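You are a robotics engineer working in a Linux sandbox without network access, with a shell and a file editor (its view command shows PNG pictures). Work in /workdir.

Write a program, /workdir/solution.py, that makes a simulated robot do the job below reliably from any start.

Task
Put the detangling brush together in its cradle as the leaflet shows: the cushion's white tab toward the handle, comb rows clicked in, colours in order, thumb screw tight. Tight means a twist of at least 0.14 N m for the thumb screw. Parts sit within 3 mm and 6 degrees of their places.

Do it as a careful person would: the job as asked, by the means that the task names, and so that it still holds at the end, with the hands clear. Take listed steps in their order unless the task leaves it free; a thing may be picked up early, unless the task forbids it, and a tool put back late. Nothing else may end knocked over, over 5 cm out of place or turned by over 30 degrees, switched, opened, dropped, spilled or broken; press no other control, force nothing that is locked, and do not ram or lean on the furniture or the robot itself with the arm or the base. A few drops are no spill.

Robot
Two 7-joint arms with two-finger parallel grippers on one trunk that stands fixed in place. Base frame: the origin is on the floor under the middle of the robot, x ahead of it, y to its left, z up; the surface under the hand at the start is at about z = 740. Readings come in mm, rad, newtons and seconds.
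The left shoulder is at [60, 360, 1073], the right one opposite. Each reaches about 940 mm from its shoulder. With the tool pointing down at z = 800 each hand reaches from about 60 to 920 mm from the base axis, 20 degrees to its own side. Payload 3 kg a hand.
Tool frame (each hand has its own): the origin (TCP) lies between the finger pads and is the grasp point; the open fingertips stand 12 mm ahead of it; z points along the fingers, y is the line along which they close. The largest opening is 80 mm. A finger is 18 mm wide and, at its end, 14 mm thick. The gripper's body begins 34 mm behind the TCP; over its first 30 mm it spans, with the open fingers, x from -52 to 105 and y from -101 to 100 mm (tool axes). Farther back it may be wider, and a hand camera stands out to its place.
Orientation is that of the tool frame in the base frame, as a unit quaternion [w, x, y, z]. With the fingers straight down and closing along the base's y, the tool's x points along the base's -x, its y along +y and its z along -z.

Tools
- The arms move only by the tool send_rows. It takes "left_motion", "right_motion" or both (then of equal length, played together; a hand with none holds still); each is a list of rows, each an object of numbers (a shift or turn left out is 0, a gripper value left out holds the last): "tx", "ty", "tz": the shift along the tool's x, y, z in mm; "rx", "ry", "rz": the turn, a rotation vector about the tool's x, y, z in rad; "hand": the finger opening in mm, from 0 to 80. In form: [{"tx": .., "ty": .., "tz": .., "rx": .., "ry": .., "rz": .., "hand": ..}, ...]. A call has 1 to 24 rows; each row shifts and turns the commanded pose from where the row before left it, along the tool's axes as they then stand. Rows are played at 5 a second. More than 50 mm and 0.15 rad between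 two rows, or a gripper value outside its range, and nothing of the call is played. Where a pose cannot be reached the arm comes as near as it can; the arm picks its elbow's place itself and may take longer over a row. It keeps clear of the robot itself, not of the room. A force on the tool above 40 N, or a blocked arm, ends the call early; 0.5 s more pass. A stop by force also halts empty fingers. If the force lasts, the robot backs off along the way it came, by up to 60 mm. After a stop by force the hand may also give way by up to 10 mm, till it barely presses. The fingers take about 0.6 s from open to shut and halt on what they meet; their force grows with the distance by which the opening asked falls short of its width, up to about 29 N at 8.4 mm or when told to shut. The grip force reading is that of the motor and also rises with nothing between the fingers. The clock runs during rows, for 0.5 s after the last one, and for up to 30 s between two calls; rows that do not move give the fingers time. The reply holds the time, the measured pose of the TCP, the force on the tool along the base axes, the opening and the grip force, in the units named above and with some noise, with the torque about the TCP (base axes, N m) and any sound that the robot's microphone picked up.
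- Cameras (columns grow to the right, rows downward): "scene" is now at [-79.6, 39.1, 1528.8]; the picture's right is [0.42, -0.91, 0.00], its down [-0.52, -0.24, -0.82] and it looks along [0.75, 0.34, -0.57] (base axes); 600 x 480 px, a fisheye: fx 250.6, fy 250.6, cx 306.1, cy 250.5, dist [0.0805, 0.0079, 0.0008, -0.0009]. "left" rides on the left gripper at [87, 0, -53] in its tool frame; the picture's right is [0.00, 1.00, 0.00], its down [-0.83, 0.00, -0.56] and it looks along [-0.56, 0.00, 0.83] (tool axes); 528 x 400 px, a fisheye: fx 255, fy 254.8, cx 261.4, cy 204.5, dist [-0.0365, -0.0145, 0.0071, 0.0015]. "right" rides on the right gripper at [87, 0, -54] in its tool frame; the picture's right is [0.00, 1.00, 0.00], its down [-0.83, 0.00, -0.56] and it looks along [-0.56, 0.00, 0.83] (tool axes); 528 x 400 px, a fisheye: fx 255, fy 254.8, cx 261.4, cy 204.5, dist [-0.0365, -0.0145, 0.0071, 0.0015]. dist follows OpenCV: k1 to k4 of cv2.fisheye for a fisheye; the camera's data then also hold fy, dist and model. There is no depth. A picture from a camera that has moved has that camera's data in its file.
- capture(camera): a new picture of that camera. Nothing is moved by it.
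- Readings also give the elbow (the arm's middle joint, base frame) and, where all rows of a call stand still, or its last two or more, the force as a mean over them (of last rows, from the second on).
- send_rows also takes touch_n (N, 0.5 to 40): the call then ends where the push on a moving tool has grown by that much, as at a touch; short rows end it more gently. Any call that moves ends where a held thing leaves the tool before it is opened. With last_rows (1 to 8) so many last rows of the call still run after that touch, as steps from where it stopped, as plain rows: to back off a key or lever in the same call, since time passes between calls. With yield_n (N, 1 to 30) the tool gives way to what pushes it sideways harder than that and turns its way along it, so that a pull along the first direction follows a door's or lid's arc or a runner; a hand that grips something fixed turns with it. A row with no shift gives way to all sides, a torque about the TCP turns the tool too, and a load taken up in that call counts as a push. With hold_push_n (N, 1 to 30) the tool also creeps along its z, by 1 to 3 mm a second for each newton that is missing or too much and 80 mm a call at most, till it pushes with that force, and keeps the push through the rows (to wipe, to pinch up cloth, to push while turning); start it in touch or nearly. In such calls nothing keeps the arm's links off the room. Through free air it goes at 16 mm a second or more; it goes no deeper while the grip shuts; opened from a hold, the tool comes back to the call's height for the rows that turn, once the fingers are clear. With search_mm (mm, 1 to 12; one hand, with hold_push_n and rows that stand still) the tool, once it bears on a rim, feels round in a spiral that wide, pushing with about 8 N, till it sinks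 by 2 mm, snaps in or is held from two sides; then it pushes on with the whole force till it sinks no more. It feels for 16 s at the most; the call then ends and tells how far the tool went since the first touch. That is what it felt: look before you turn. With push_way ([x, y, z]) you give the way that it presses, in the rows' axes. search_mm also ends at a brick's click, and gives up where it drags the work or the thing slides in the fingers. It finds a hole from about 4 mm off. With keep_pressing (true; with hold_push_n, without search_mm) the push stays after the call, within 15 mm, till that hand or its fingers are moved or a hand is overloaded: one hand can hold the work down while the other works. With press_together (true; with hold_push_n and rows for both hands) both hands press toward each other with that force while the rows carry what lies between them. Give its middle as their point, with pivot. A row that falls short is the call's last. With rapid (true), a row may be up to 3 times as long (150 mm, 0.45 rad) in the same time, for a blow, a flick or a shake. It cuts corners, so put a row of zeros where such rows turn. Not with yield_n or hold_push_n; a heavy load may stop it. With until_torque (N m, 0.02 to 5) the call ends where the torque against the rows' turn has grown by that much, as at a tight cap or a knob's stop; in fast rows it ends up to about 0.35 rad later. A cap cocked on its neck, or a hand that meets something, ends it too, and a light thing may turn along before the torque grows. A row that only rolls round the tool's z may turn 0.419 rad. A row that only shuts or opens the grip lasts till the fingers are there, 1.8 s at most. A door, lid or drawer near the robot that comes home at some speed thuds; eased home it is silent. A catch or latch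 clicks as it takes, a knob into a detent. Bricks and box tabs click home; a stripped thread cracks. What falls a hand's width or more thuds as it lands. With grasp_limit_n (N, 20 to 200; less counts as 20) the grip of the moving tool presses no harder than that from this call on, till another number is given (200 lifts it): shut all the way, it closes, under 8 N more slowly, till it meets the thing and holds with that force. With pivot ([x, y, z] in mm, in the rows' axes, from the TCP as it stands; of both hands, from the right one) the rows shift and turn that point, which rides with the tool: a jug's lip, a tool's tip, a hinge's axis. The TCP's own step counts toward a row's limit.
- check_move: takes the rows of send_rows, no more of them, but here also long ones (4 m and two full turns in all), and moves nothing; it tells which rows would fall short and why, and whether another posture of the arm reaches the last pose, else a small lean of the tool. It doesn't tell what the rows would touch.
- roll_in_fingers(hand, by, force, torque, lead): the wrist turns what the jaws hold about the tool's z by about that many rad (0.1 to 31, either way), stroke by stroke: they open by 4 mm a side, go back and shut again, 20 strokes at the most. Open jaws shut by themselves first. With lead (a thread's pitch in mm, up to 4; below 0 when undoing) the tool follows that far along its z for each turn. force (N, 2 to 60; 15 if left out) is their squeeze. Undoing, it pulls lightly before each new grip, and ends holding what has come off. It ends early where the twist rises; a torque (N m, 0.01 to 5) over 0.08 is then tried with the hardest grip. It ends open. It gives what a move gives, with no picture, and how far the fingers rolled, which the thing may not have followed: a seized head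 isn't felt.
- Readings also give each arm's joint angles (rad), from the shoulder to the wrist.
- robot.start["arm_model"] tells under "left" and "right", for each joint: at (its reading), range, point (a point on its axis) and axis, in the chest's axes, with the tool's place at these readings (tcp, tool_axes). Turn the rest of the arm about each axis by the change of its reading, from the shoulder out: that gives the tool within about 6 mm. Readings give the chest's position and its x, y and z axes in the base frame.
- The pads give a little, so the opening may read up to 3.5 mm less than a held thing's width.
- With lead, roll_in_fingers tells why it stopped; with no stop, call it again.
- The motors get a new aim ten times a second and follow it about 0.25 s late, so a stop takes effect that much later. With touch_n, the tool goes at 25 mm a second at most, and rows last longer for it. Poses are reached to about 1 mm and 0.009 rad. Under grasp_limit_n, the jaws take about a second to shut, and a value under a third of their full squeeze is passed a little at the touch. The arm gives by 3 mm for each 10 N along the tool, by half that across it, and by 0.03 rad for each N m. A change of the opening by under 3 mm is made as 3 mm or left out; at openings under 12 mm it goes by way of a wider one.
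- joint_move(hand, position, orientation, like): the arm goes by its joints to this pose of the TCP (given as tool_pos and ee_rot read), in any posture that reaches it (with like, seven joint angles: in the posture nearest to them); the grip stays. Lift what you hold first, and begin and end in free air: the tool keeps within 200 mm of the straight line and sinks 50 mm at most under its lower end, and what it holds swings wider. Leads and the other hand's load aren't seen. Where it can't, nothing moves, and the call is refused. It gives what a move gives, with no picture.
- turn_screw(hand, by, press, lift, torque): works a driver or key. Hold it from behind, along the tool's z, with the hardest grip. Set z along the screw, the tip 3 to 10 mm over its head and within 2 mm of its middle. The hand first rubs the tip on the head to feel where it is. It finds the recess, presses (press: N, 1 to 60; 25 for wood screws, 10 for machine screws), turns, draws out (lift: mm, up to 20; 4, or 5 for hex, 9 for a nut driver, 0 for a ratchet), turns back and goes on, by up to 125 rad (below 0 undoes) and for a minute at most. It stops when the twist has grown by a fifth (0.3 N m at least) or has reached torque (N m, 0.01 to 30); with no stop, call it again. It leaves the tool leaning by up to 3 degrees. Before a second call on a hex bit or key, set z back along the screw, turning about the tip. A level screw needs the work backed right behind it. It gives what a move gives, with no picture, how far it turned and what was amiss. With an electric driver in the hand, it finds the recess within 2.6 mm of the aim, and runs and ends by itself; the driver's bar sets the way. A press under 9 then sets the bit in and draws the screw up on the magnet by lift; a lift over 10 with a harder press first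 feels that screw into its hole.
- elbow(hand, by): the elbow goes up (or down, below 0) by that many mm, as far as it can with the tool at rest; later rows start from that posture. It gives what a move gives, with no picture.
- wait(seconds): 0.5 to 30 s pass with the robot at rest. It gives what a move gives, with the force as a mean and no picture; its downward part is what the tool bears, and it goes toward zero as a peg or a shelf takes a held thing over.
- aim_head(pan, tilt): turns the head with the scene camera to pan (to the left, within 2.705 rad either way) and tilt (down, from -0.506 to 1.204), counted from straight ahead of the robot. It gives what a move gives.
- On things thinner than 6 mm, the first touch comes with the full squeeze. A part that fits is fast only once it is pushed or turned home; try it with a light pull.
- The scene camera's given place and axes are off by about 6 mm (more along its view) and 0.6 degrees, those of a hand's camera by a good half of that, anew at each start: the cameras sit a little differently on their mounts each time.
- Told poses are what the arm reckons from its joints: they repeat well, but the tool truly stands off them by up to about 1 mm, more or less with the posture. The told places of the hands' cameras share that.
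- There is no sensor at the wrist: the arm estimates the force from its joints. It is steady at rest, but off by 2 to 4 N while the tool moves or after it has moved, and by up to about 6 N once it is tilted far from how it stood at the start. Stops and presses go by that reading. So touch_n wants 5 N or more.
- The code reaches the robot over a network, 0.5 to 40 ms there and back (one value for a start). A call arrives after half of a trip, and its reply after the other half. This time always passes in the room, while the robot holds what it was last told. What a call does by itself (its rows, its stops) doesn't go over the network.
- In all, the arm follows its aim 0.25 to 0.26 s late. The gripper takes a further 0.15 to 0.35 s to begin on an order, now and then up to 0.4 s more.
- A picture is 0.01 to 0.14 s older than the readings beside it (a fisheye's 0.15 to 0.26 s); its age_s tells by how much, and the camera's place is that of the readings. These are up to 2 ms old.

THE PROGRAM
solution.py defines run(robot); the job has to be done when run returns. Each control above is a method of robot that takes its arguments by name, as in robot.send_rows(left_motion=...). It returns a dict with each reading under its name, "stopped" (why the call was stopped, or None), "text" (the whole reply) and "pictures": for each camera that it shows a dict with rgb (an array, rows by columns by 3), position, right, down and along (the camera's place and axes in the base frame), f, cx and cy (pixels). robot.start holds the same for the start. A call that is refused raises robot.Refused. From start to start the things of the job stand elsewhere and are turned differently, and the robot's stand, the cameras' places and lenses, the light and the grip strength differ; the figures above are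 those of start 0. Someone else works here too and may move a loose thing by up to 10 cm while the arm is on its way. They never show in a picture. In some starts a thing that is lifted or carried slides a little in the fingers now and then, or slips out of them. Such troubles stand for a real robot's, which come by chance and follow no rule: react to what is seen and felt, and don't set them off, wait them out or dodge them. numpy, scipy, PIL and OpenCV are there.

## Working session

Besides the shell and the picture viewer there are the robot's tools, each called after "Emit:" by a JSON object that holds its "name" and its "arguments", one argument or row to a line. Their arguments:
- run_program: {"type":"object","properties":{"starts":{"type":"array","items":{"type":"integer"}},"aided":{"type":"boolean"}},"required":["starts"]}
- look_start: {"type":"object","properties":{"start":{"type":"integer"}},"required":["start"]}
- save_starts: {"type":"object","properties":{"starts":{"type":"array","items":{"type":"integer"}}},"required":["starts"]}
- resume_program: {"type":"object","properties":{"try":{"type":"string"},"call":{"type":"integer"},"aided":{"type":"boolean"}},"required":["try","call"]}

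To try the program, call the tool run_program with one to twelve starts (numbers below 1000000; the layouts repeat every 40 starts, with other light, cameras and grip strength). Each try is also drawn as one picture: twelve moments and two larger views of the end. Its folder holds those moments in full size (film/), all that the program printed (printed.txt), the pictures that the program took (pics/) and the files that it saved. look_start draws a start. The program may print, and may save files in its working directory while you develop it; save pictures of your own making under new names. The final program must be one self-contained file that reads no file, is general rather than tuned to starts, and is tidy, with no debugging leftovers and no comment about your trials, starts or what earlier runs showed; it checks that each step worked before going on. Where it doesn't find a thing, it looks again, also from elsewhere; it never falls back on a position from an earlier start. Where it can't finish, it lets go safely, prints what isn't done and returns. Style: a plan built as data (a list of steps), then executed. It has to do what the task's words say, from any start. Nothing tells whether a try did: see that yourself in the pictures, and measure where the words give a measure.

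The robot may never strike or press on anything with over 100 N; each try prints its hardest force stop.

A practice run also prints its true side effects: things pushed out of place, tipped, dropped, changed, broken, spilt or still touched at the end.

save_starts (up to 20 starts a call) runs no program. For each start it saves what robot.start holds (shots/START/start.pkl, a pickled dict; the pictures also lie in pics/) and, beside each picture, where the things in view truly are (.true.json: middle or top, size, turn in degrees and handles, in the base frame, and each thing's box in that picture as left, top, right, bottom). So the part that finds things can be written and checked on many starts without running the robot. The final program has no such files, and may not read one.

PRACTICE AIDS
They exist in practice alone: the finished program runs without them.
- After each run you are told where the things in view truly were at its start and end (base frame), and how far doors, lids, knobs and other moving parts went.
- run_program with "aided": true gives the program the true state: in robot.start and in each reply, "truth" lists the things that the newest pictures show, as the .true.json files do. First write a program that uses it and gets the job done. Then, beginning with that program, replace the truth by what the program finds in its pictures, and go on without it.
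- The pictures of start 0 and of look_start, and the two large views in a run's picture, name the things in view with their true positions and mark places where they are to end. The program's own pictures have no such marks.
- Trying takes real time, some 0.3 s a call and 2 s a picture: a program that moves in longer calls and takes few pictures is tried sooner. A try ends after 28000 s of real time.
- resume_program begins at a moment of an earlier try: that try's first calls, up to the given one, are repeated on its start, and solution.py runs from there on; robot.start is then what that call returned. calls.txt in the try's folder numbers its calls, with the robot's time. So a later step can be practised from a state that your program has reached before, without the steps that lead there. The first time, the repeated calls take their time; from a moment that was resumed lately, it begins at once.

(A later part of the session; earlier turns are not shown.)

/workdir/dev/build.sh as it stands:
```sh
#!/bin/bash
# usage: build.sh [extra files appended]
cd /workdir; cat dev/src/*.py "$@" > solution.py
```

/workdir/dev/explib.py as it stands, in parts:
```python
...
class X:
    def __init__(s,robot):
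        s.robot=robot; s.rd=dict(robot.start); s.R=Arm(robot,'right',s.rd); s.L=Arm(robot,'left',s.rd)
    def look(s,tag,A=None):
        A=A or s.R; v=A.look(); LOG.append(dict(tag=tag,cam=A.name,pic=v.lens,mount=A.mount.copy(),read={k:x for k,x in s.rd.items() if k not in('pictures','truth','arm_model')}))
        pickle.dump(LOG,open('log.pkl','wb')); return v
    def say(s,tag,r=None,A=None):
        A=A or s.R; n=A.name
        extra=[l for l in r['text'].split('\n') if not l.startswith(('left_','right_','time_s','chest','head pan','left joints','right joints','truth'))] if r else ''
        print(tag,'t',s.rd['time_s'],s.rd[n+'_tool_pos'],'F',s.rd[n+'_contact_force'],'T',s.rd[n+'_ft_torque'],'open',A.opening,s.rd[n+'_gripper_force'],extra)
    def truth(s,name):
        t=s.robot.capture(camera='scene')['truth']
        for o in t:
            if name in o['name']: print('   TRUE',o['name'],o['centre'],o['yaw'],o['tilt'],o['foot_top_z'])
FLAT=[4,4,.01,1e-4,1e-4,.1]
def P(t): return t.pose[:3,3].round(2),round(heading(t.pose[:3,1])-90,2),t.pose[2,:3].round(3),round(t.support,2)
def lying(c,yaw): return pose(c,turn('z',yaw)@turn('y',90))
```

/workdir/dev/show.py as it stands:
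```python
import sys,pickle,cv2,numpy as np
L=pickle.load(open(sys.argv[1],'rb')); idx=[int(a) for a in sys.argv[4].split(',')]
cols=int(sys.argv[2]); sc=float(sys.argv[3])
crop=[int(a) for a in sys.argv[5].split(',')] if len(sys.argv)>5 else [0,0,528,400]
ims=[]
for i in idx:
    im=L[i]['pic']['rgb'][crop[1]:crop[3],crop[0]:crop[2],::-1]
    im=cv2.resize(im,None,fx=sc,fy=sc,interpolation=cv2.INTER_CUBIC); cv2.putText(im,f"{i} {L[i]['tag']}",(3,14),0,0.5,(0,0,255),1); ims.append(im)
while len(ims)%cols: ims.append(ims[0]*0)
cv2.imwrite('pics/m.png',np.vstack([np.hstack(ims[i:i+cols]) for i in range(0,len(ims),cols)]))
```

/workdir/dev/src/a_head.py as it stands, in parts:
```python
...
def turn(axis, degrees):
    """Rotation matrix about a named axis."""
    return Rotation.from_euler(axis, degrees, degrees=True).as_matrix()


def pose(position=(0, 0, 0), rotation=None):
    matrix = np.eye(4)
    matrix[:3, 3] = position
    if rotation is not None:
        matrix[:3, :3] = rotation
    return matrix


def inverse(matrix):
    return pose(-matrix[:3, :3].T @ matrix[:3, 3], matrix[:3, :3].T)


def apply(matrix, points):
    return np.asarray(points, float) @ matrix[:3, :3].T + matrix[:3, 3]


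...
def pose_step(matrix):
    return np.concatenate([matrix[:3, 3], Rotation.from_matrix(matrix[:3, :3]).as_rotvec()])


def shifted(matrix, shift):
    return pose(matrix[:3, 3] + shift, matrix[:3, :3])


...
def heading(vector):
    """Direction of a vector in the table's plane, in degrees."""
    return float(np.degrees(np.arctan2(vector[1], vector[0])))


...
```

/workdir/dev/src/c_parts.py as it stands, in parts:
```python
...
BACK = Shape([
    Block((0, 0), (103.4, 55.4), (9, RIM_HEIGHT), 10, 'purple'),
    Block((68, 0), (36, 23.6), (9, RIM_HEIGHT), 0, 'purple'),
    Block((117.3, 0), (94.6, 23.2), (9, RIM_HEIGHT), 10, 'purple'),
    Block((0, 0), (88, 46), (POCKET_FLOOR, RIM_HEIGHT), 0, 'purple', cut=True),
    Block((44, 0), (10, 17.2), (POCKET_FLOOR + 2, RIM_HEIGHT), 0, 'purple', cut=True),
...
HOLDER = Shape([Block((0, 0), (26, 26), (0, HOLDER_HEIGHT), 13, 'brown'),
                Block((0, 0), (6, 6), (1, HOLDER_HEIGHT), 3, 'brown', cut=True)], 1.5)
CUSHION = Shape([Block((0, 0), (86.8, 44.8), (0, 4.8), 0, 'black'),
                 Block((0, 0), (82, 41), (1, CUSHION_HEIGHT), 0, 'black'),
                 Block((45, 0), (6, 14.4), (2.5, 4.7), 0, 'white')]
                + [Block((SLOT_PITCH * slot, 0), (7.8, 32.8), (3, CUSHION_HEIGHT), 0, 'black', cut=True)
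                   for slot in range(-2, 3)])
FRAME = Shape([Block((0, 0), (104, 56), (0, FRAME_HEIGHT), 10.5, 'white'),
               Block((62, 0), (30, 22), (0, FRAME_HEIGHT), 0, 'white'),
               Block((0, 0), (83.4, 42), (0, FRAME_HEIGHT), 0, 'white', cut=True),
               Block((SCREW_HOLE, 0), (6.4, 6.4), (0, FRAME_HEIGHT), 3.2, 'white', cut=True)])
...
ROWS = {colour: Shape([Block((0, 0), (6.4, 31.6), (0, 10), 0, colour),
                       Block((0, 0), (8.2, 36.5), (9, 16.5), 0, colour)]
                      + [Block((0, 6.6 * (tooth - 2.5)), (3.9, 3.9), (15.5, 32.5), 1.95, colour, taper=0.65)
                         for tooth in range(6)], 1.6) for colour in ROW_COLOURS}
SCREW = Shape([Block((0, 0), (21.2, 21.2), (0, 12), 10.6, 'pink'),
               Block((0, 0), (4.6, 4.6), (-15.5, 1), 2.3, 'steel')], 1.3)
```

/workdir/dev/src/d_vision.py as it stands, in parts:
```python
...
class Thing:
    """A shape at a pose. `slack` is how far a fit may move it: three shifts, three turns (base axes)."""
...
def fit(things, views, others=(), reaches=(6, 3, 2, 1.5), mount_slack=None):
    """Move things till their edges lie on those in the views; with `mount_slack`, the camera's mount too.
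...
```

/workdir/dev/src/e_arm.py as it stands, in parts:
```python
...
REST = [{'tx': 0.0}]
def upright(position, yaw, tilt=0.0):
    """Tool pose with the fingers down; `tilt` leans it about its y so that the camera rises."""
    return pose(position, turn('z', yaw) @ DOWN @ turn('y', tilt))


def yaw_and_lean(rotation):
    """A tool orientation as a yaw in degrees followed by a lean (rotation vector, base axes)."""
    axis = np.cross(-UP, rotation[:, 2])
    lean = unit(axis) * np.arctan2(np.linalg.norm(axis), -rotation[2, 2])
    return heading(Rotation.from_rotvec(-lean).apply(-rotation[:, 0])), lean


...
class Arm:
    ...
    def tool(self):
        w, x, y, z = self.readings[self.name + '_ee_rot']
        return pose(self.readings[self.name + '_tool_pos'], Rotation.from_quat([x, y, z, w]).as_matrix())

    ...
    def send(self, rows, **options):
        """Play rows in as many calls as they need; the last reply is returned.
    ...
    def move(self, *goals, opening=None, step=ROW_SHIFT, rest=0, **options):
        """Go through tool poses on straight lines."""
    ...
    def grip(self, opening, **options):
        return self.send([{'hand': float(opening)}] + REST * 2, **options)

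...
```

Emit:
{"name": "run_program", "arguments": {
  "starts": [0],
  "aided": true
}}

```text
start 0: the program ran to its end; ended at 82 s after 61 calls; force stops 0; side effects: none; picture: runs/009_start0/film.png
truly, at the start (base frame, mm): brush cushion middle [453.0, 118.0, 746.0], turned -83.0 degrees; brush frame middle [675.0, 88.0, 744.0], turned -16.0 degrees; red comb row middle [778.0, -87.0, 744.0], turned -62.0 degrees; orange comb row middle [764.0, 174.0, 744.0], turned -84.0 degrees; yellow comb row middle [664.0, 177.0, 744.0], turned 69.0 degrees; green comb row middle [755.0, -263.0, 744.0], turned -103.0 degrees; blue comb row middle [663.0, -33.0, 744.0], turned -61.0 degrees; thumb screw middle [767.0, -190.0, 751.0], turned -171.0 degrees; hair towel middle [702.0, 339.0, 761.0], its own corners [[778.0, 415.0, 743.0], [710.0, 358.0, 743.0], [563.0, 393.0, 778.0], [666.0, 216.0, 746.0]], 28% lying open; brush back middle [591.0, -88.0, 755.0], turned -90.0 degrees; thumb nut middle [566.0, -372.0, 747.0], turned -90.0 degrees; thumb nut middle [626.0, -372.0, 747.0], turned -90.0 degrees; crank middle [723.0, -364.0, 759.0], turned -5.0 degrees
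truly, at the end (base frame, mm): brush cushion middle [592.0, -34.0, 763.0], turned -90.0 degrees; brush frame middle [675.0, 88.0, 744.0], turned -16.0 degrees; red comb row middle [430.0, -170.0, 757.0], turned -90.0 degrees; orange comb row middle [764.0, 174.0, 744.0], turned -84.0 degrees; yellow comb row middle [664.0, 177.0, 744.0], turned 69.0 degrees; green comb row middle [755.0, -263.0, 744.0], turned -103.0 degrees; blue comb row middle [663.0, -33.0, 744.0], turned -61.0 degrees; thumb screw middle [767.0, -190.0, 751.0], turned -171.0 degrees; brush back middle [591.0, -88.0, 755.0], turned -90.0 degrees; thumb nut middle [566.0, -372.0, 747.0], turned -90.0 degrees; thumb nut middle [626.0, -372.0, 747.0], turned -90.0 degrees; crank middle [723.0, -364.0, 759.0], turned -5.0 degrees; mill stand middle [631.0, -502.0, 810.0], turned -90.0 degrees
ies on the row's line, as far along as the tool got"]
cushion (array([452.56, 120.1 , 739.8 ]), -83.28, array([0., 0., 1.]), np.float64(0.93))
down t 32.9 [452.4, 120.8, 758.6] F [0.2, 0.3, 0.0] T [-0.17, -0.01, 0.1] open 59.8 0.0 []
grip t 34.6 [452.4, 120.3, 758.7] F [0.0, 0.2, 0.2] T [-0.14, -0.05, -0.03] open 38.4 29.2 []
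in hand [-2.752 -0.716 -1.191 -0.005  0.019  0.005] 0.8294797687861272
in hand [-1.034 -1.149 -0.257 -0.009  0.008  0.004] 0.8367346938775511 (array([590.7 , -31.11, 739.71]), -90.3, array([-0.001,  0.001,  1.   ]), np.float64(0.85))
goal [590.71691549 -31.3925048  774.80139713]
insert t 42.1 [591.5, -31.4, 775.6] F [0.0, 0.0, 1.4] T [-0.16, 0.01, 0.04] open 38.4 29.3 ["stopped in row 10 (right hand): the force on the tool changed by as much as was asked; the commanded pose now lies on the row's line, as far along as the tool got"]
push t 43.8 [592.3, -31.2, 775.7] F [-1.9, -1.0, 13.1] T [-0.23, 0.03, 0.01] open 38.4 28.9 []
open t 45.8 [592.3, -31.3, 775.8] F [-0.3, -0.3, 1.1] T [-0.03, -0.07, 0.01] open 50.6 0.1 []
placed [ 4.8400e-01  5.1800e-01  1.7733e+01  1.0000e-03 -6.0000e-03 -2.0000e-03] 0.9008810572687225
   TRUE brush cushion [592.0, -34.0, 763.0] -90.0 0 [757.0, 769.0]
red (array([ 785.62, -101.21,  744.1 ]), -242.02, array([-1.   , -0.002,  0.002]), np.float64(0.91))
down t 54.5 [780.0, -88.9, 754.3] F [-1.6, -0.7, 4.2] T [0.16, -0.27, 0.12] open 50.6 0.2 []
grip t 56.5 [779.4, -89.6, 753.3] F [-0.4, -1.6, 0.3] T [0.21, -0.06, -0.06] open 36.2 29.0 []
set t 62.1 [430.1, -180.1, 753.8] F [0.3, 0.1, 0.7] T [-0.07, -0.01, 0.02] open 36.2 29.0 []
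open t 63.6 [430.2, -180.1, 753.8] F [0.3, 0.2, 0.7] T [-0.09, -0.01, 0.03] open 50.2 0.0 []
red (array([ 430.32, -193.18,  744.44]), -269.48, array([-1.   , -0.   ,  0.002]), np.float64(0.97))
down t 68.8 [429.7, -175.7, 755.5] F [-0.6, 0.0, 0.3] T [-0.01, 0.11, 0.02] open 50.2 0.1 []
grip t 70.4 [429.6, -175.5, 755.4] F [-0.6, -0.1, 0.6] T [0.0, 0.05, 0.01] open 35.8 29.0 []
in hand [-0.163  0.651 -0.516  0.006 -0.01  -0.005] 0.916256157635468
stand at [ 430.         -180.          758.55333514] [7.69429733e-18 6.73536221e-02 9.97729166e-01]
set t 77.1 [430.4, -179.8, 759.8] F [-1.2, -0.1, 3.2] T [0.18, -0.03, -0.04] open 35.8 29.1 []
open t 78.4 [430.5, -179.7, 758.9] F [-0.6, -0.1, -0.4] T [0.06, 0.03, 0.03] open 49.9 0.0 []
red (array([ 429.82, -169.23,  739.8 ]), 89.05, array([ 0., -0.,  1.]), np.float64(0.89))
   TRUE red comb row [430.0, -170.0, 757.0] -90.0 0 [740.0, 773.0]
```

```bash
cd /workdir; head -3 runs/009_start0/printed.txt | cut -c1-250; python3 dev/show.py runs/009_start0/log.pkl 4 1.35 7,8,9,11,12,13,14,10 114,110,414,380; cat -n runs/009_start0/calls.txt | tail -4
```

```text
mount [ 1.3100e-02 -1.2511e+00  2.1439e+00  6.0000e-04 -2.1000e-03  4.1000e-03] (array([590.74, -31.36, 739.8 ]), -90.31, array([-0.001,  0.001,  1.   ]), np.float64(0.82))
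table t 27.0 [450.2, -200.1, 752.2] F [0.0, -0.4, 0.9] T [-0.14, -0.02, 0.15] open 29.8 0.0 ["stopped in row 9 (right hand): the force on the tool changed by as much as was asked; the commanded pose now lies on the row's line, as far along as the too
cushion (array([452.56, 120.1 , 739.8 ]), -83.28, array([0., 0., 1.]), np.float64(0.93))
    58	58 79.6 s capture
    59	59 81.5 s send_rows
    60	60 81.5 s capture
    61	61 81.6 s capture
```

View /workdir/pics/m.png

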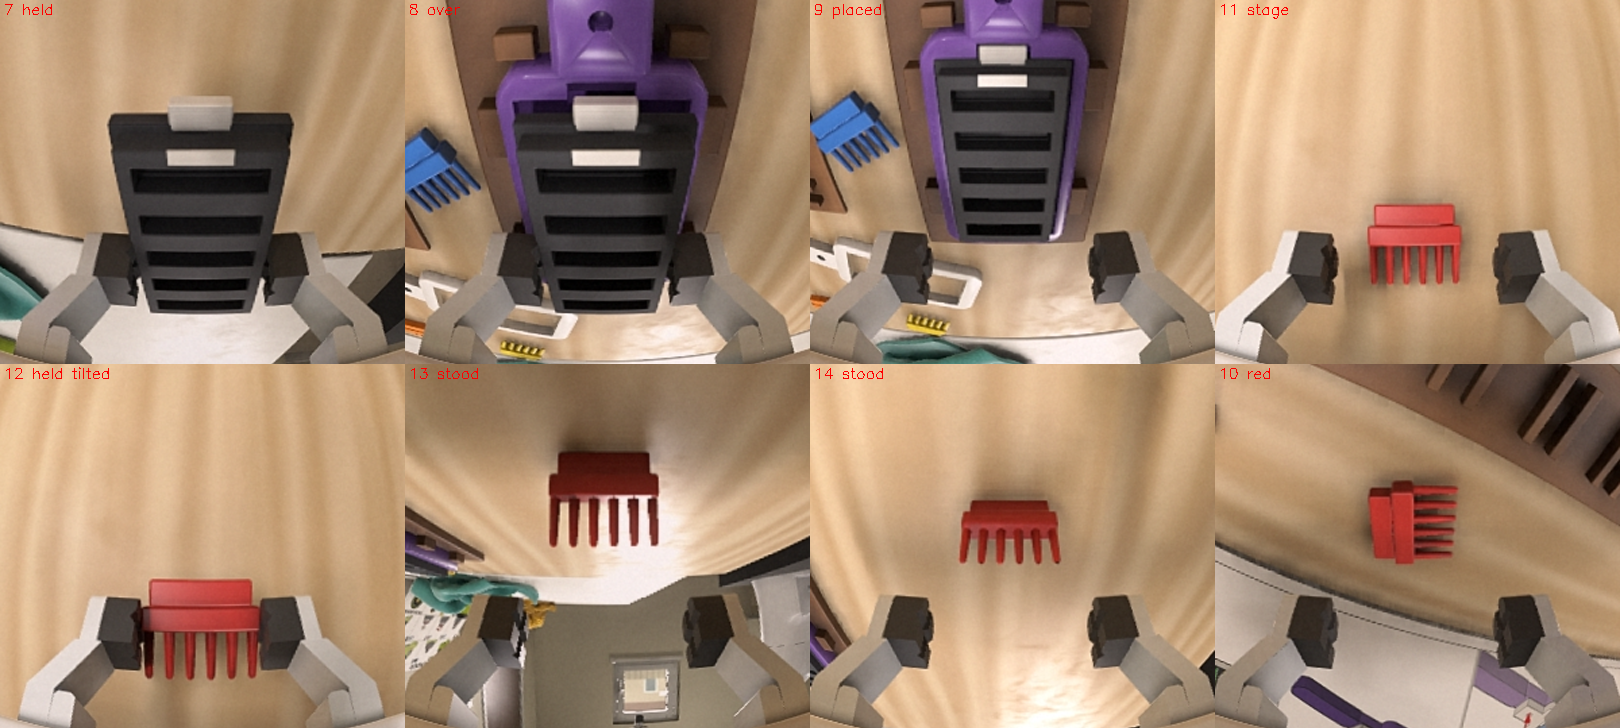

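```bash
cd /workdir; python3 - <<'E'
p='dev/explib.py'; s=open(p).read()
s=s.replace("s.robot=robot; s.rd","robot.start.setdefault('arm_model',{'left':{'point':[[60,360,0]]},'right':{'point':[[60,-360,0]]}})\n        s.robot=robot; s.rd")
s=s.replace("else ''\n","else []\n        extra=[l[:200].replace('the commanded pose','cp') for l in extra]\n")
open(p,'w').write(s)
E
cat > dev/exp1.py <<'E'
def run(robot):
    x=X(robot); R=x.R; R.mount[:]=[0.013,-1.251,2.144,0.0006,-0.0021,0.0041]; Z=739.8
    back=Thing(BACK,pose([590.74,-31.36,Z],turn('z',-90.3)))
    v=x.look('stood'); r=Thing(ROWS['red'],pose([429.8,-169.2,Z],turn('z',-90)),FLAT); fit([r],[v]); print(P(r))
    G=upright([0,0,11+12],180)
    g=r.pose@G
    R.move(shifted(g,[0,0,15])); x.say('down',R.move(g,step=4)); x.say('grip',R.grip(0)); G=inverse(r.pose)@R.tool
    R.move(shifted(g,[0,0,60]))
    cp=back.pose@pose([0,0,17]); 
    g=cp@pose([-32,0,3])@G
    R.move(shifted(g,[0,0,40])); R.move(shifted(g,[0,0,12]),rest=2); v=x.look('over')
    r=Thing(ROWS['red'],R.tool@inverse(G),[1,1,.3,.02,.02,.02]); c=Thing(CUSHION,cp,[1,1,.2,.002,.002,.02]); fit([r,c],[v],others=[back]); print('in hand',pose_step(G@inverse(R.tool)@r.pose).round(3),r.support,'cush',pose_step(inverse(cp)@c.pose).round(3),c.support)
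    G=inverse(r.pose)@R.tool; g=c.pose@pose([-32,0,3])@G; print('goal',g[:3,3])
    R.move(shifted(g,[0,0,11]))
    x.say('insert',R.move(shifted(g,[0,0,-3]),step=1,touch_n=5))
    for f in (5,10,15,20,25): x.say('push%d'%f,R.send(REST*6,hold_push_n=f))
    x.look('in')
    x.say('unload',R.move(shifted(R.tool,[0,0,.3])))
    x.say('pull',R.move(shifted(R.tool,[0,0,2]),step=.5,touch_n=5))
    x.say('open',R.grip(48))
    R.move(shifted(g,[0,0,45]),rest=2); v=x.look('placed'); x.truth('red')
    # frame
    R.move(upright([662,92,830],-16+90)); R.move(upright([662,92,810],-16+180),opening=76,rest=2); v=x.look('frame')
    f=Thing(FRAME,pose([662.5,92,Z],turn('z',-16)),FLAT); fit([f],[v]); print(P(f))
    G=upright([5,0,2+12],180); g=f.pose@G
    R.move(shifted(g,[0,0,15])); x.say('down',R.move(g,step=4)); x.say('grip',R.grip(0)); G=inverse(f.pose)@R.tool
    R.move(shifted(g,[0,0,90]))
    g=back.pose@pose([0,0,22])@G
    R.move(shifted(g,[0,0,70])); R.move(shifted(g,[0,0,36]),rest=2); v=x.look('over')
    f=Thing(FRAME,R.tool@inverse(G),[1,1,.3,.02,.02,.02]); fit([f],[v]); print('in hand',pose_step(G@inverse(R.tool)@f.pose).round(3),f.support)
    G=inverse(f.pose)@R.tool; g=c.pose@pose([0,0,5])@G; print('goal',g[:3,3])
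    R.move(shifted(g,[0,0,34]))
    x.say('insert',R.move(shifted(g,[0,0,16]),step=2,touch_n=5)); x.look('mid')
    x.say('insert',R.move(shifted(g,[0,0,-3]),step=1,touch_n=5))
    for f in (5,12,20): x.say('push%d'%f,R.send(REST*6,hold_push_n=f))
    x.say('open',R.grip(70))
    R.move(shifted(g,[0,0,45]),rest=2); v=x.look('placed'); x.truth('frame')
    # screw
    R.move(upright([767,-190,820],10),opening=40); R.move(upright([767,-190,800],10),rest=2); v=x.look('screw')
    s=Thing(SCREW,lying([767,-189.5,Z+10.8],10)@pose([0,0,-2]),[4,4,.3,.02,.02,.2]); fit([s],[v],reaches=(10,6,3,2,1.5)); print(P(s))
    k=apply(s.pose,[0,0,6]); g=upright([k[0],k[1],Z+15],heading(s.pose[:3,2]))
    R.move(shifted(g,[0,0,25])); x.say('down',R.move(g,step=4)); x.say('grip',R.grip(0)); G=inverse(s.pose)@R.tool
    R.move(shifted(g,[0,0,90]))
    S=np.array([430,-180,Z]); g=upright(S+[0,0,15.3],90)
    R.move(shifted(g,[0,0,90])); R.move(shifted(g,[0,0,6])); x.say('set',R.move(g,step=2)); x.say('open',R.grip(40))
    R.move(shifted(g,[0,0,30])); R.move(upright(S+[0,10,50],90,50),rest=2); v=x.look('stage')
    s=Thing(SCREW,g@inverse(G),[4,4,.3,.02,.02,.2]); fit([s],[v]); print(P(s))
    k=apply(s.pose,[0,0,10]); g=upright([k[0],k[1],Z+17.5],heading(s.pose[:3,2]),50)
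    R.move(shifted(g,[0,0,15])); x.say('down',R.move(g,step=3)); x.say('grip',R.grip(0)); G=inverse(s.pose)@R.tool
    R.move(shifted(g,[0,0,70]),rest=2); v=x.look('held tilted')
    s=Thing(SCREW,R.tool@inverse(G),[1,1,1,.05,.05,.05]); fit([s],[v]); print('in hand',pose_step(G@inverse(R.tool)@s.pose).round(3),s.support)
    G=inverse(s.pose)@R.tool
    H=np.array([695.7,-201.2,Z+17.5])
    g=pose(H)@G; g=pose(H,turn('z',90-yaw_and_lean(g[:3,:3])[0]))@G; print(g.round(2))
    R.move(shifted(R.aim,[0,0,20])); R.move(shifted(g,[0,0,70])); R.move(shifted(g,[0,0,20]),rest=2); v=x.look('over holder')
    s=Thing(SCREW,R.tool@inverse(G),[.5,.5,.5,.02,.02,.02]); h=Thing(HOLDER,pose([695.7,-201.2,Z]),FLAT); fit([s,h],[v]); print('in hand',pose_step(G@inverse(R.tool)@s.pose).round(3),s.support,P(h))
    x.say('insert',R.move(shifted(g,[0,0,-1]),step=1.2,touch_n=5)); x.say('open',R.grip(40))
    R.move(shifted(g,[0,0,45]),rest=2); x.look('in holder'); x.truth('screw')
    R.move(upright(H+[0,0,60],0),rest=2); x.look('in holder')
    R.send(REST)
E
dev/build.sh dev/explib.py dev/exp1.py
```

```text
(no output)
```

Emit:
{"name": "resume_program", "arguments": {
  "try": "runs/009_start0",
  "call": 59,
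  "aided": true
}}

```text
start 0: the program ran to its end; ended at 179 s after 74 calls; force stops 0; side effects: none; picture: runs/010_start0/film.png
truly, at the start (base frame, mm): brush cushion middle [453.0, 118.0, 746.0], turned -83.0 degrees; brush frame middle [675.0, 88.0, 744.0], turned -16.0 degrees; red comb row middle [778.0, -87.0, 744.0], turned -62.0 degrees; orange comb row middle [764.0, 174.0, 744.0], turned -84.0 degrees; yellow comb row middle [664.0, 177.0, 744.0], turned 69.0 degrees; green comb row middle [755.0, -263.0, 744.0], turned -103.0 degrees; blue comb row middle [663.0, -33.0, 744.0], turned -61.0 degrees; thumb screw middle [767.0, -190.0, 751.0], turned -171.0 degrees; hair towel middle [702.0, 339.0, 761.0], its own corners [[778.0, 415.0, 743.0], [710.0, 358.0, 743.0], [563.0, 393.0, 778.0], [666.0, 216.0, 746.0]], 28% lying open; brush back middle [591.0, -88.0, 755.0], turned -90.0 degrees; thumb nut middle [566.0, -372.0, 747.0], turned -90.0 degrees; thumb nut middle [626.0, -372.0, 747.0], turned -90.0 degrees; crank middle [723.0, -364.0, 759.0], turned -5.0 degrees
truly, at the end (base frame, mm): brush cushion middle [592.0, -34.0, 763.0], turned -90.0 degrees; brush frame middle [592.0, -44.0, 766.0], turned -91.0 degrees; red comb row middle [592.0, 0.0, 777.0], turned -91.0 degrees; orange comb row middle [764.0, 174.0, 744.0], turned -84.0 degrees; yellow comb row middle [664.0, 177.0, 744.0], turned 69.0 degrees; green comb row middle [755.0, -263.0, 744.0], turned -103.0 degrees; blue comb row middle [663.0, -33.0, 744.0], turned -61.0 degrees; thumb screw middle [696.0, -203.0, 756.0], turned -81.0 degrees; brush back middle [591.0, -88.0, 755.0], turned -90.0 degrees; crank middle [723.0, -364.0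, 759.0], turned -5.0 degrees; thumb nut middle [626.0, -372.0, 747.0], turned -90.0 degrees; thumb nut middle [566.0, -372.0, 747.0], turned -90.0 degrees; leaflet middle [939.0, -11.0, 873.0], turned -89.0 degrees; bridge bar middle [746.0, -502.0, 745.0], turned -87.0 degrees; mill stand middle [631.0, -502.0, 810.0], turned -90.0 degrees
 []
in hand [-0.73  -0.809  0.202  0.    -0.002 -0.005] 0.58679706601467
goal [591.80376025 -36.90989289 775.82500697]
insert t 124.6 [591.6, -37.3, 791.6] F [0.4, 0.6, 1.3] T [-0.1, 0.11, 0.13] open 55.0 28.4 []
insert t 129.1 [591.8, -36.5, 775.9] F [0.3, 0.3, 0.8] T [-0.22, 0.13, 0.01] open 55.0 28.5 ["stopped in row 19 (right hand): the force on the tool changed by as much as was asked; cp now lies on the row's line, as far along as the tool got"]
push5 t 130.8 [592.0, -36.3, 775.9] F [-0.5, -0.1, 4.8] T [-0.28, 0.17, -0.01] open 55.0 28.4 []
push12 t 132.6 [592.3, -36.1, 775.9] F [-2.5, -1.6, 11.4] T [-0.28, 0.22, 0.0] open 55.0 28.3 []
push20 t 134.3 [592.4, -35.9, 775.8] F [-3.3, -2.8, 19.5] T [-0.32, 0.32, 0.03] open 55.0 28.8 []
open t 136.7 [592.2, -35.9, 775.8] F [1.1, 0.1, 0.4] T [-0.11, 0.13, 0.01] open 69.8 0.1 []
   TRUE brush frame [592.0, -44.0, 766.0] -91.0 0 [762.0, 770.0]
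(array([ 767.2 , -189.76,  750.6 ]), 12.49, array([-1.   , -0.   , -0.002]), np.float64(0.53))
down t 145.0 [773.4, -188.4, 755.4] F [0.3, -0.2, 0.4] T [-0.02, 0.03, 0.16] open 40.0 0.0 []
grip t 146.5 [773.5, -188.4, 755.5] F [0.4, -0.2, 0.4] T [-0.05, 0.03, 0.14] open 20.8 28.9 []
set t 152.5 [430.3, -179.5, 755.2] F [-1.3, -0.4, 2.4] T [-0.12, -0.08, -0.1] open 20.8 28.9 []
open t 154.0 [430.3, -179.5, 755.3] F [-0.9, 0.5, -0.4] T [-0.08, -0.08, -0.13] open 39.7 0.0 []
(array([ 431.84, -183.44,  750.19]), 87.8, array([-1.   , -0.002,  0.001]), np.float64(0.84))
down t 159.7 [432.4, -173.6, 757.1] F [0.0, 0.5, 1.2] T [-0.06, 0.18, 0.05] open 39.7 0.0 []
grip t 161.2 [432.3, -173.7, 757.0] F [-0.2, 0.3, 1.1] T [0.03, 0.18, 0.05] open 20.8 28.8 []
in hand [ 0.021 -0.939 -0.322  0.013 -0.021  0.   ] 0.5081967213114754
[[ 1.0000e-02 -1.0000e+00  2.0000e-02  6.9468e+02]
 [-7.8000e-01  1.0000e-02  6.3000e-01 -2.0781e+02]
 [-6.3000e-01 -2.0000e-02 -7.8000e-01  7.6751e+02]
 [ 0.0000e+00  0.0000e+00  0.0000e+00  1.0000e+00]]
in hand [ 0.001  0.036 -0.053  0.    -0.001  0.   ] 0.0847457627118644 (array([ 695.61, -200.56,  739.8 ]), 0.03, array([-0.,  0.,  1.]), np.float64(0.49))
insert t 171.9 [695.0, -207.3, 772.3] F [0.4, -0.2, 1.8] T [-0.15, -0.02, 0.13] open 20.8 28.9 ["stopped in row 17 (right hand): the force on the tool changed by as much as was asked; cp now lies on the row's line, as far along as the tool got"]
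open t 173.4 [694.9, -207.0, 772.3] F [-0.1, 0.6, 1.8] T [-0.12, 0.0, 0.11] open 39.7 0.0 []
   TRUE thumb screw [696.0, -203.0, 756.0] -81.0 0 [742.0, 769.0]
```

```bash
cd /workdir; D=$(ls -d runs/* | tail -1); cat $D/printed.txt | cut -c1-330 | head -36; tail -2 $D/calls.txt; python3 dev/show.py $D/log.pkl 4 1.35 1,2,3,5,6,7,9,10,11,12,13 114,110,414,380
```

```text
(array([ 429.85, -169.07,  739.8 ]), -90.92, array([-0.,  0.,  1.]), np.float64(0.9))
down t 83.7 [429.6, -169.2, 762.6] F [-0.1, -0.6, -0.2] T [-0.06, -0.06, 0.11] open 49.9 0.0 []
grip t 85.2 [429.7, -169.3, 762.5] F [0.2, -0.8, 0.0] T [-0.04, -0.06, 0.1] open 36.2 29.1 []
in hand [-0.176 -0.659 -0.155  0.     0.01  -0.002] 0.8311688311688312 cush [-0.201  0.507  0.035  0.    -0.001 -0.005] 0.9615384615384616
goal [5.92095838e+02 6.63303586e-01 7.82672894e+02]
insert t 93.0 [592.2, 1.5, 784.2] F [0.3, -0.1, 2.2] T [-0.03, 0.07, 0.11] open 36.2 29.1 ["stopped in row 13 (right hand): the force on the tool changed by as much as was asked; cp now lies on the row's line, as far along as the tool got"]
push5 t 94.7 [592.5, 1.3, 784.0] F [-0.6, 0.3, 5.5] T [-0.11, 0.07, 0.07] open 36.2 28.7 []
push10 t 96.4 [592.7, 1.7, 783.8] F [-2.0, -0.4, 9.5] T [-0.14, 0.07, 0.08] open 36.2 28.8 []
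push15 t 98.2 [592.6, 1.7, 783.3] F [-3.0, 0.0, 15.1] T [-0.14, 0.1, 0.07] open 36.2 28.6 []
push20 t 99.9 [592.3, 1.5, 782.5] F [-4.7, -1.5, 19.8] T [-0.12, 0.09, 0.1] open 36.2 28.8 ['heard: snap']
push25 t 101.6 [592.4, 1.8, 782.3] F [-7.0, -3.3, 26.2] T [-0.17, 0.14, 0.06] open 36.2 28.7 []
unload t 102.4 [592.3, 1.8, 782.3] F [-6.5, -2.3, 25.1] T [-0.26, 0.08, 0.12] open 36.2 28.6 []
pull t 103.7 [592.3, 1.8, 782.3] F [-5.7, -1.6, 22.5] T [-0.19, 0.07, 0.06] open 36.2 28.7 []
open t 106.2 [592.2, 1.7, 782.8] F [0.3, 1.0, 0.6] T [-0.16, -0.01, 0.03] open 48.0 0.0 []
   TRUE red comb row [592.0, 1.0, 777.0] -90.0 0 [760.0, 794.0]
(array([662.66,  91.8 , 739.8 ]), -16.22, array([0., 0., 1.]), np.float64(0.76))
down t 114.3 [667.3, 90.3, 754.0] F [0.7, -0.3, 1.9] T [0.12, 0.09, 0.03] open 76.2 0.2 []
grip t 116.3 [667.4, 90.2, 754.0] F [0.7, -0.3, 2.0] T [0.13, 0.07, 0.05] open 55.0 28.9 []
in hand [-0.73  -0.809  0.202  0.    -0.002 -0.005] 0.58679706601467
goal [591.80376025 -36.90989289 775.82500697]
insert t 124.6 [591.6, -37.3, 791.6] F [0.4, 0.6, 1.3] T [-0.1, 0.11, 0.13] open 55.0 28.4 []
insert t 129.1 [591.8, -36.5, 775.9] F [0.3, 0.3, 0.8] T [-0.22, 0.13, 0.01] open 55.0 28.5 ["stopped in row 19 (right hand): the force on the tool changed by as much as was asked; cp now lies on the row's line, as far along as the tool got"]
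push5 t 130.8 [592.0, -36.3, 775.9] F [-0.5, -0.1, 4.8] T [-0.28, 0.17, -0.01] open 55.0 28.4 []
push12 t 132.6 [592.3, -36.1, 775.9] F [-2.5, -1.6, 11.4] T [-0.28, 0.22, 0.0] open 55.0 28.3 []
push20 t 134.3 [592.4, -35.9, 775.8] F [-3.3, -2.8, 19.5] T [-0.32, 0.32, 0.03] open 55.0 28.8 []
open t 136.7 [592.2, -35.9, 775.8] F [1.1, 0.1, 0.4] T [-0.11, 0.13, 0.01] open 69.8 0.1 []
   TRUE brush frame [592.0, -44.0, 766.0] -91.0 0 [762.0, 770.0]
(array([ 767.2 , -189.76,  750.6 ]), 12.49, array([-1.   , -0.   , -0.002]), np.float64(0.53))
down t 145.0 [773.4, -188.4, 755.4] F [0.3, -0.2, 0.4] T [-0.02, 0.03, 0.16] open 40.0 0.0 []
grip t 146.5 [773.5, -188.4, 755.5] F [0.4, -0.2, 0.4] T [-0.05, 0.03, 0.14] open 20.8 28.9 []
set t 152.5 [430.3, -179.5, 755.2] F [-1.3, -0.4, 2.4] T [-0.12, -0.08, -0.1] open 20.8 28.9 []
open t 154.0 [430.3, -179.5, 755.3] F [-0.9, 0.5, -0.4] T [-0.08, -0.08, -0.13] open 39.7 0.0 []
(array([ 431.84, -183.44,  750.19]), 87.8, array([-1.   , -0.002,  0.001]), np.float64(0.84))
down t 159.7 [432.4, -173.6, 757.1] F [0.0, 0.5, 1.2] T [-0.06, 0.18, 0.05] open 39.7 0.0 []
grip t 161.2 [432.3, -173.7, 757.0] F [-0.2, 0.3, 1.1] T [0.03, 0.18, 0.05] open 20.8 28.8 []
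in hand [ 0.021 -0.939 -0.322  0.013 -0.021  0.   ] 0.5081967213114754
132 178.4 s capture
133 179.1 s send_rows
```

View /workdir/pics/m.png

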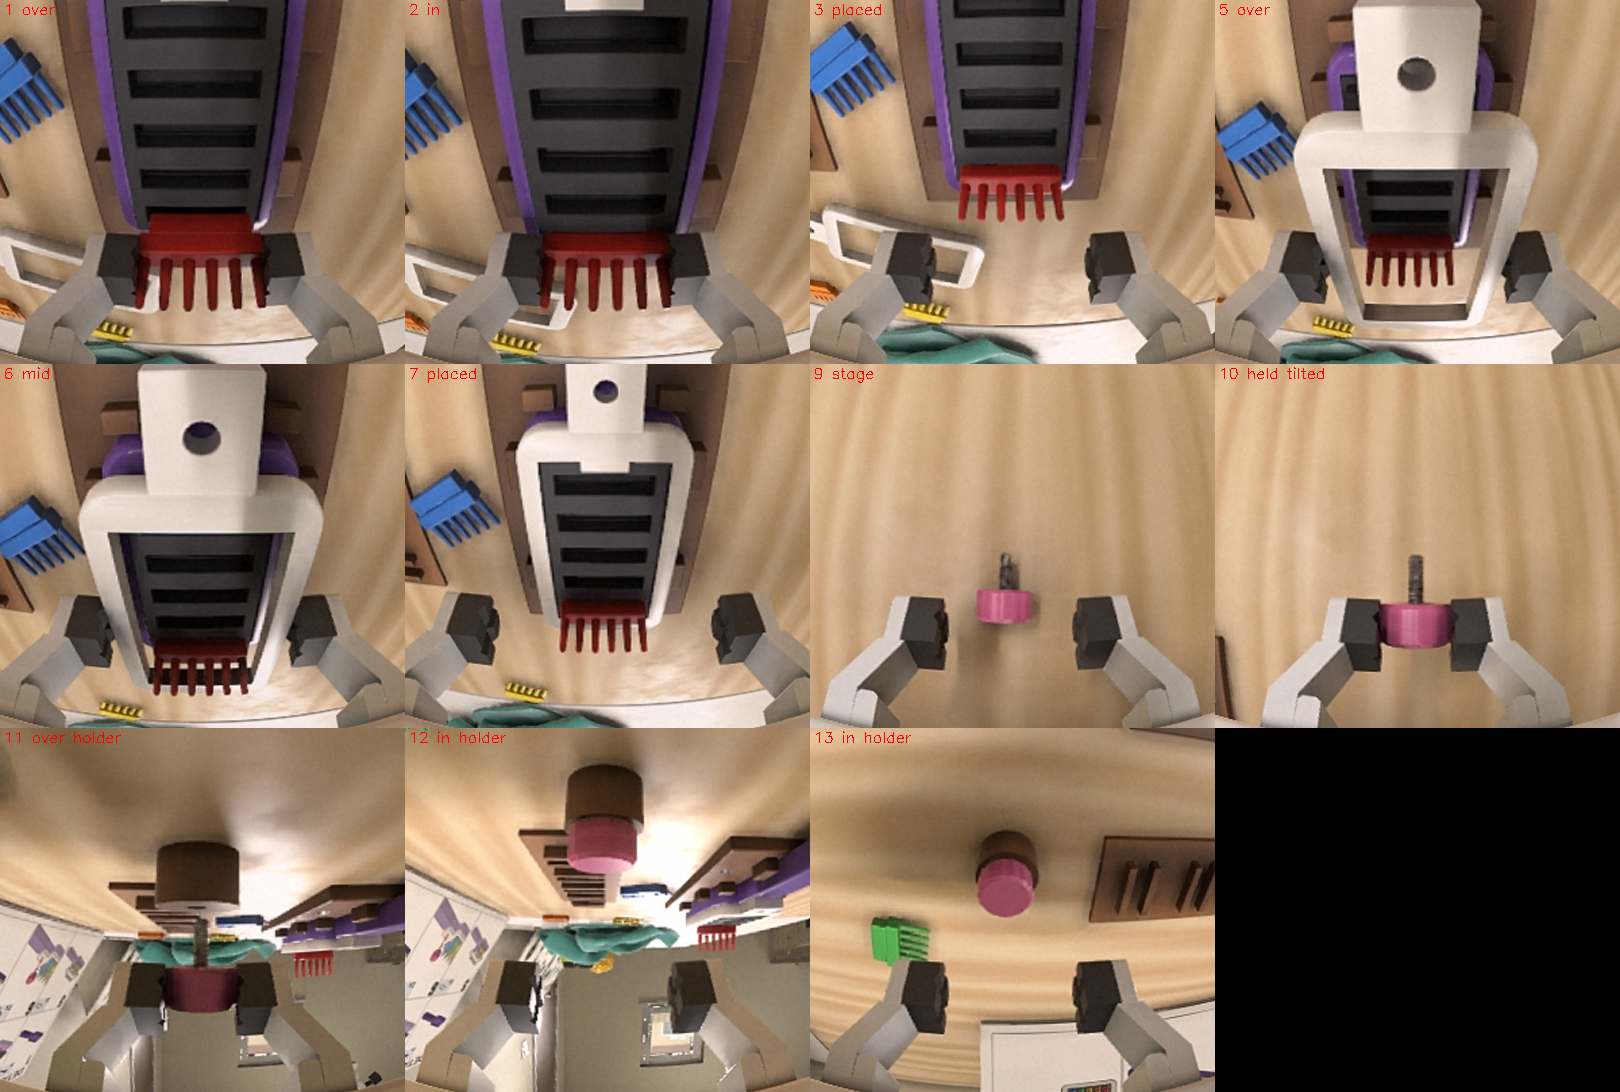

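```bash
cd /workdir; ls; ls dev dev/src runs; cat dev/build.sh; wc -l dev/src/*.py
```

```text
dev
pics
runs
shots
solution.py
start0
dev:
base0.py
build.sh
cam0.py
exp1.py
explib.py
flip.py
geo0.pkl
geofit.py
lib.py
mosaic.py
show.py
src
tab.py

dev/src:
a_head.py
b_shapes.py
c_parts.py
d_vision.py
e_arm.py

runs:
002_start1
004_start0
005_start0
006_start0
007_start0
008_start0
009_start0
010_start0
#!/bin/bash
# usage: build.sh [extra files appended]
cd /workdir; cat dev/src/*.py "$@" > solution.py
   71 dev/src/a_head.py
  158 dev/src/b_shapes.py
   39 dev/src/c_parts.py
  217 dev/src/d_vision.py
  119 dev/src/e_arm.py
  604 total
```

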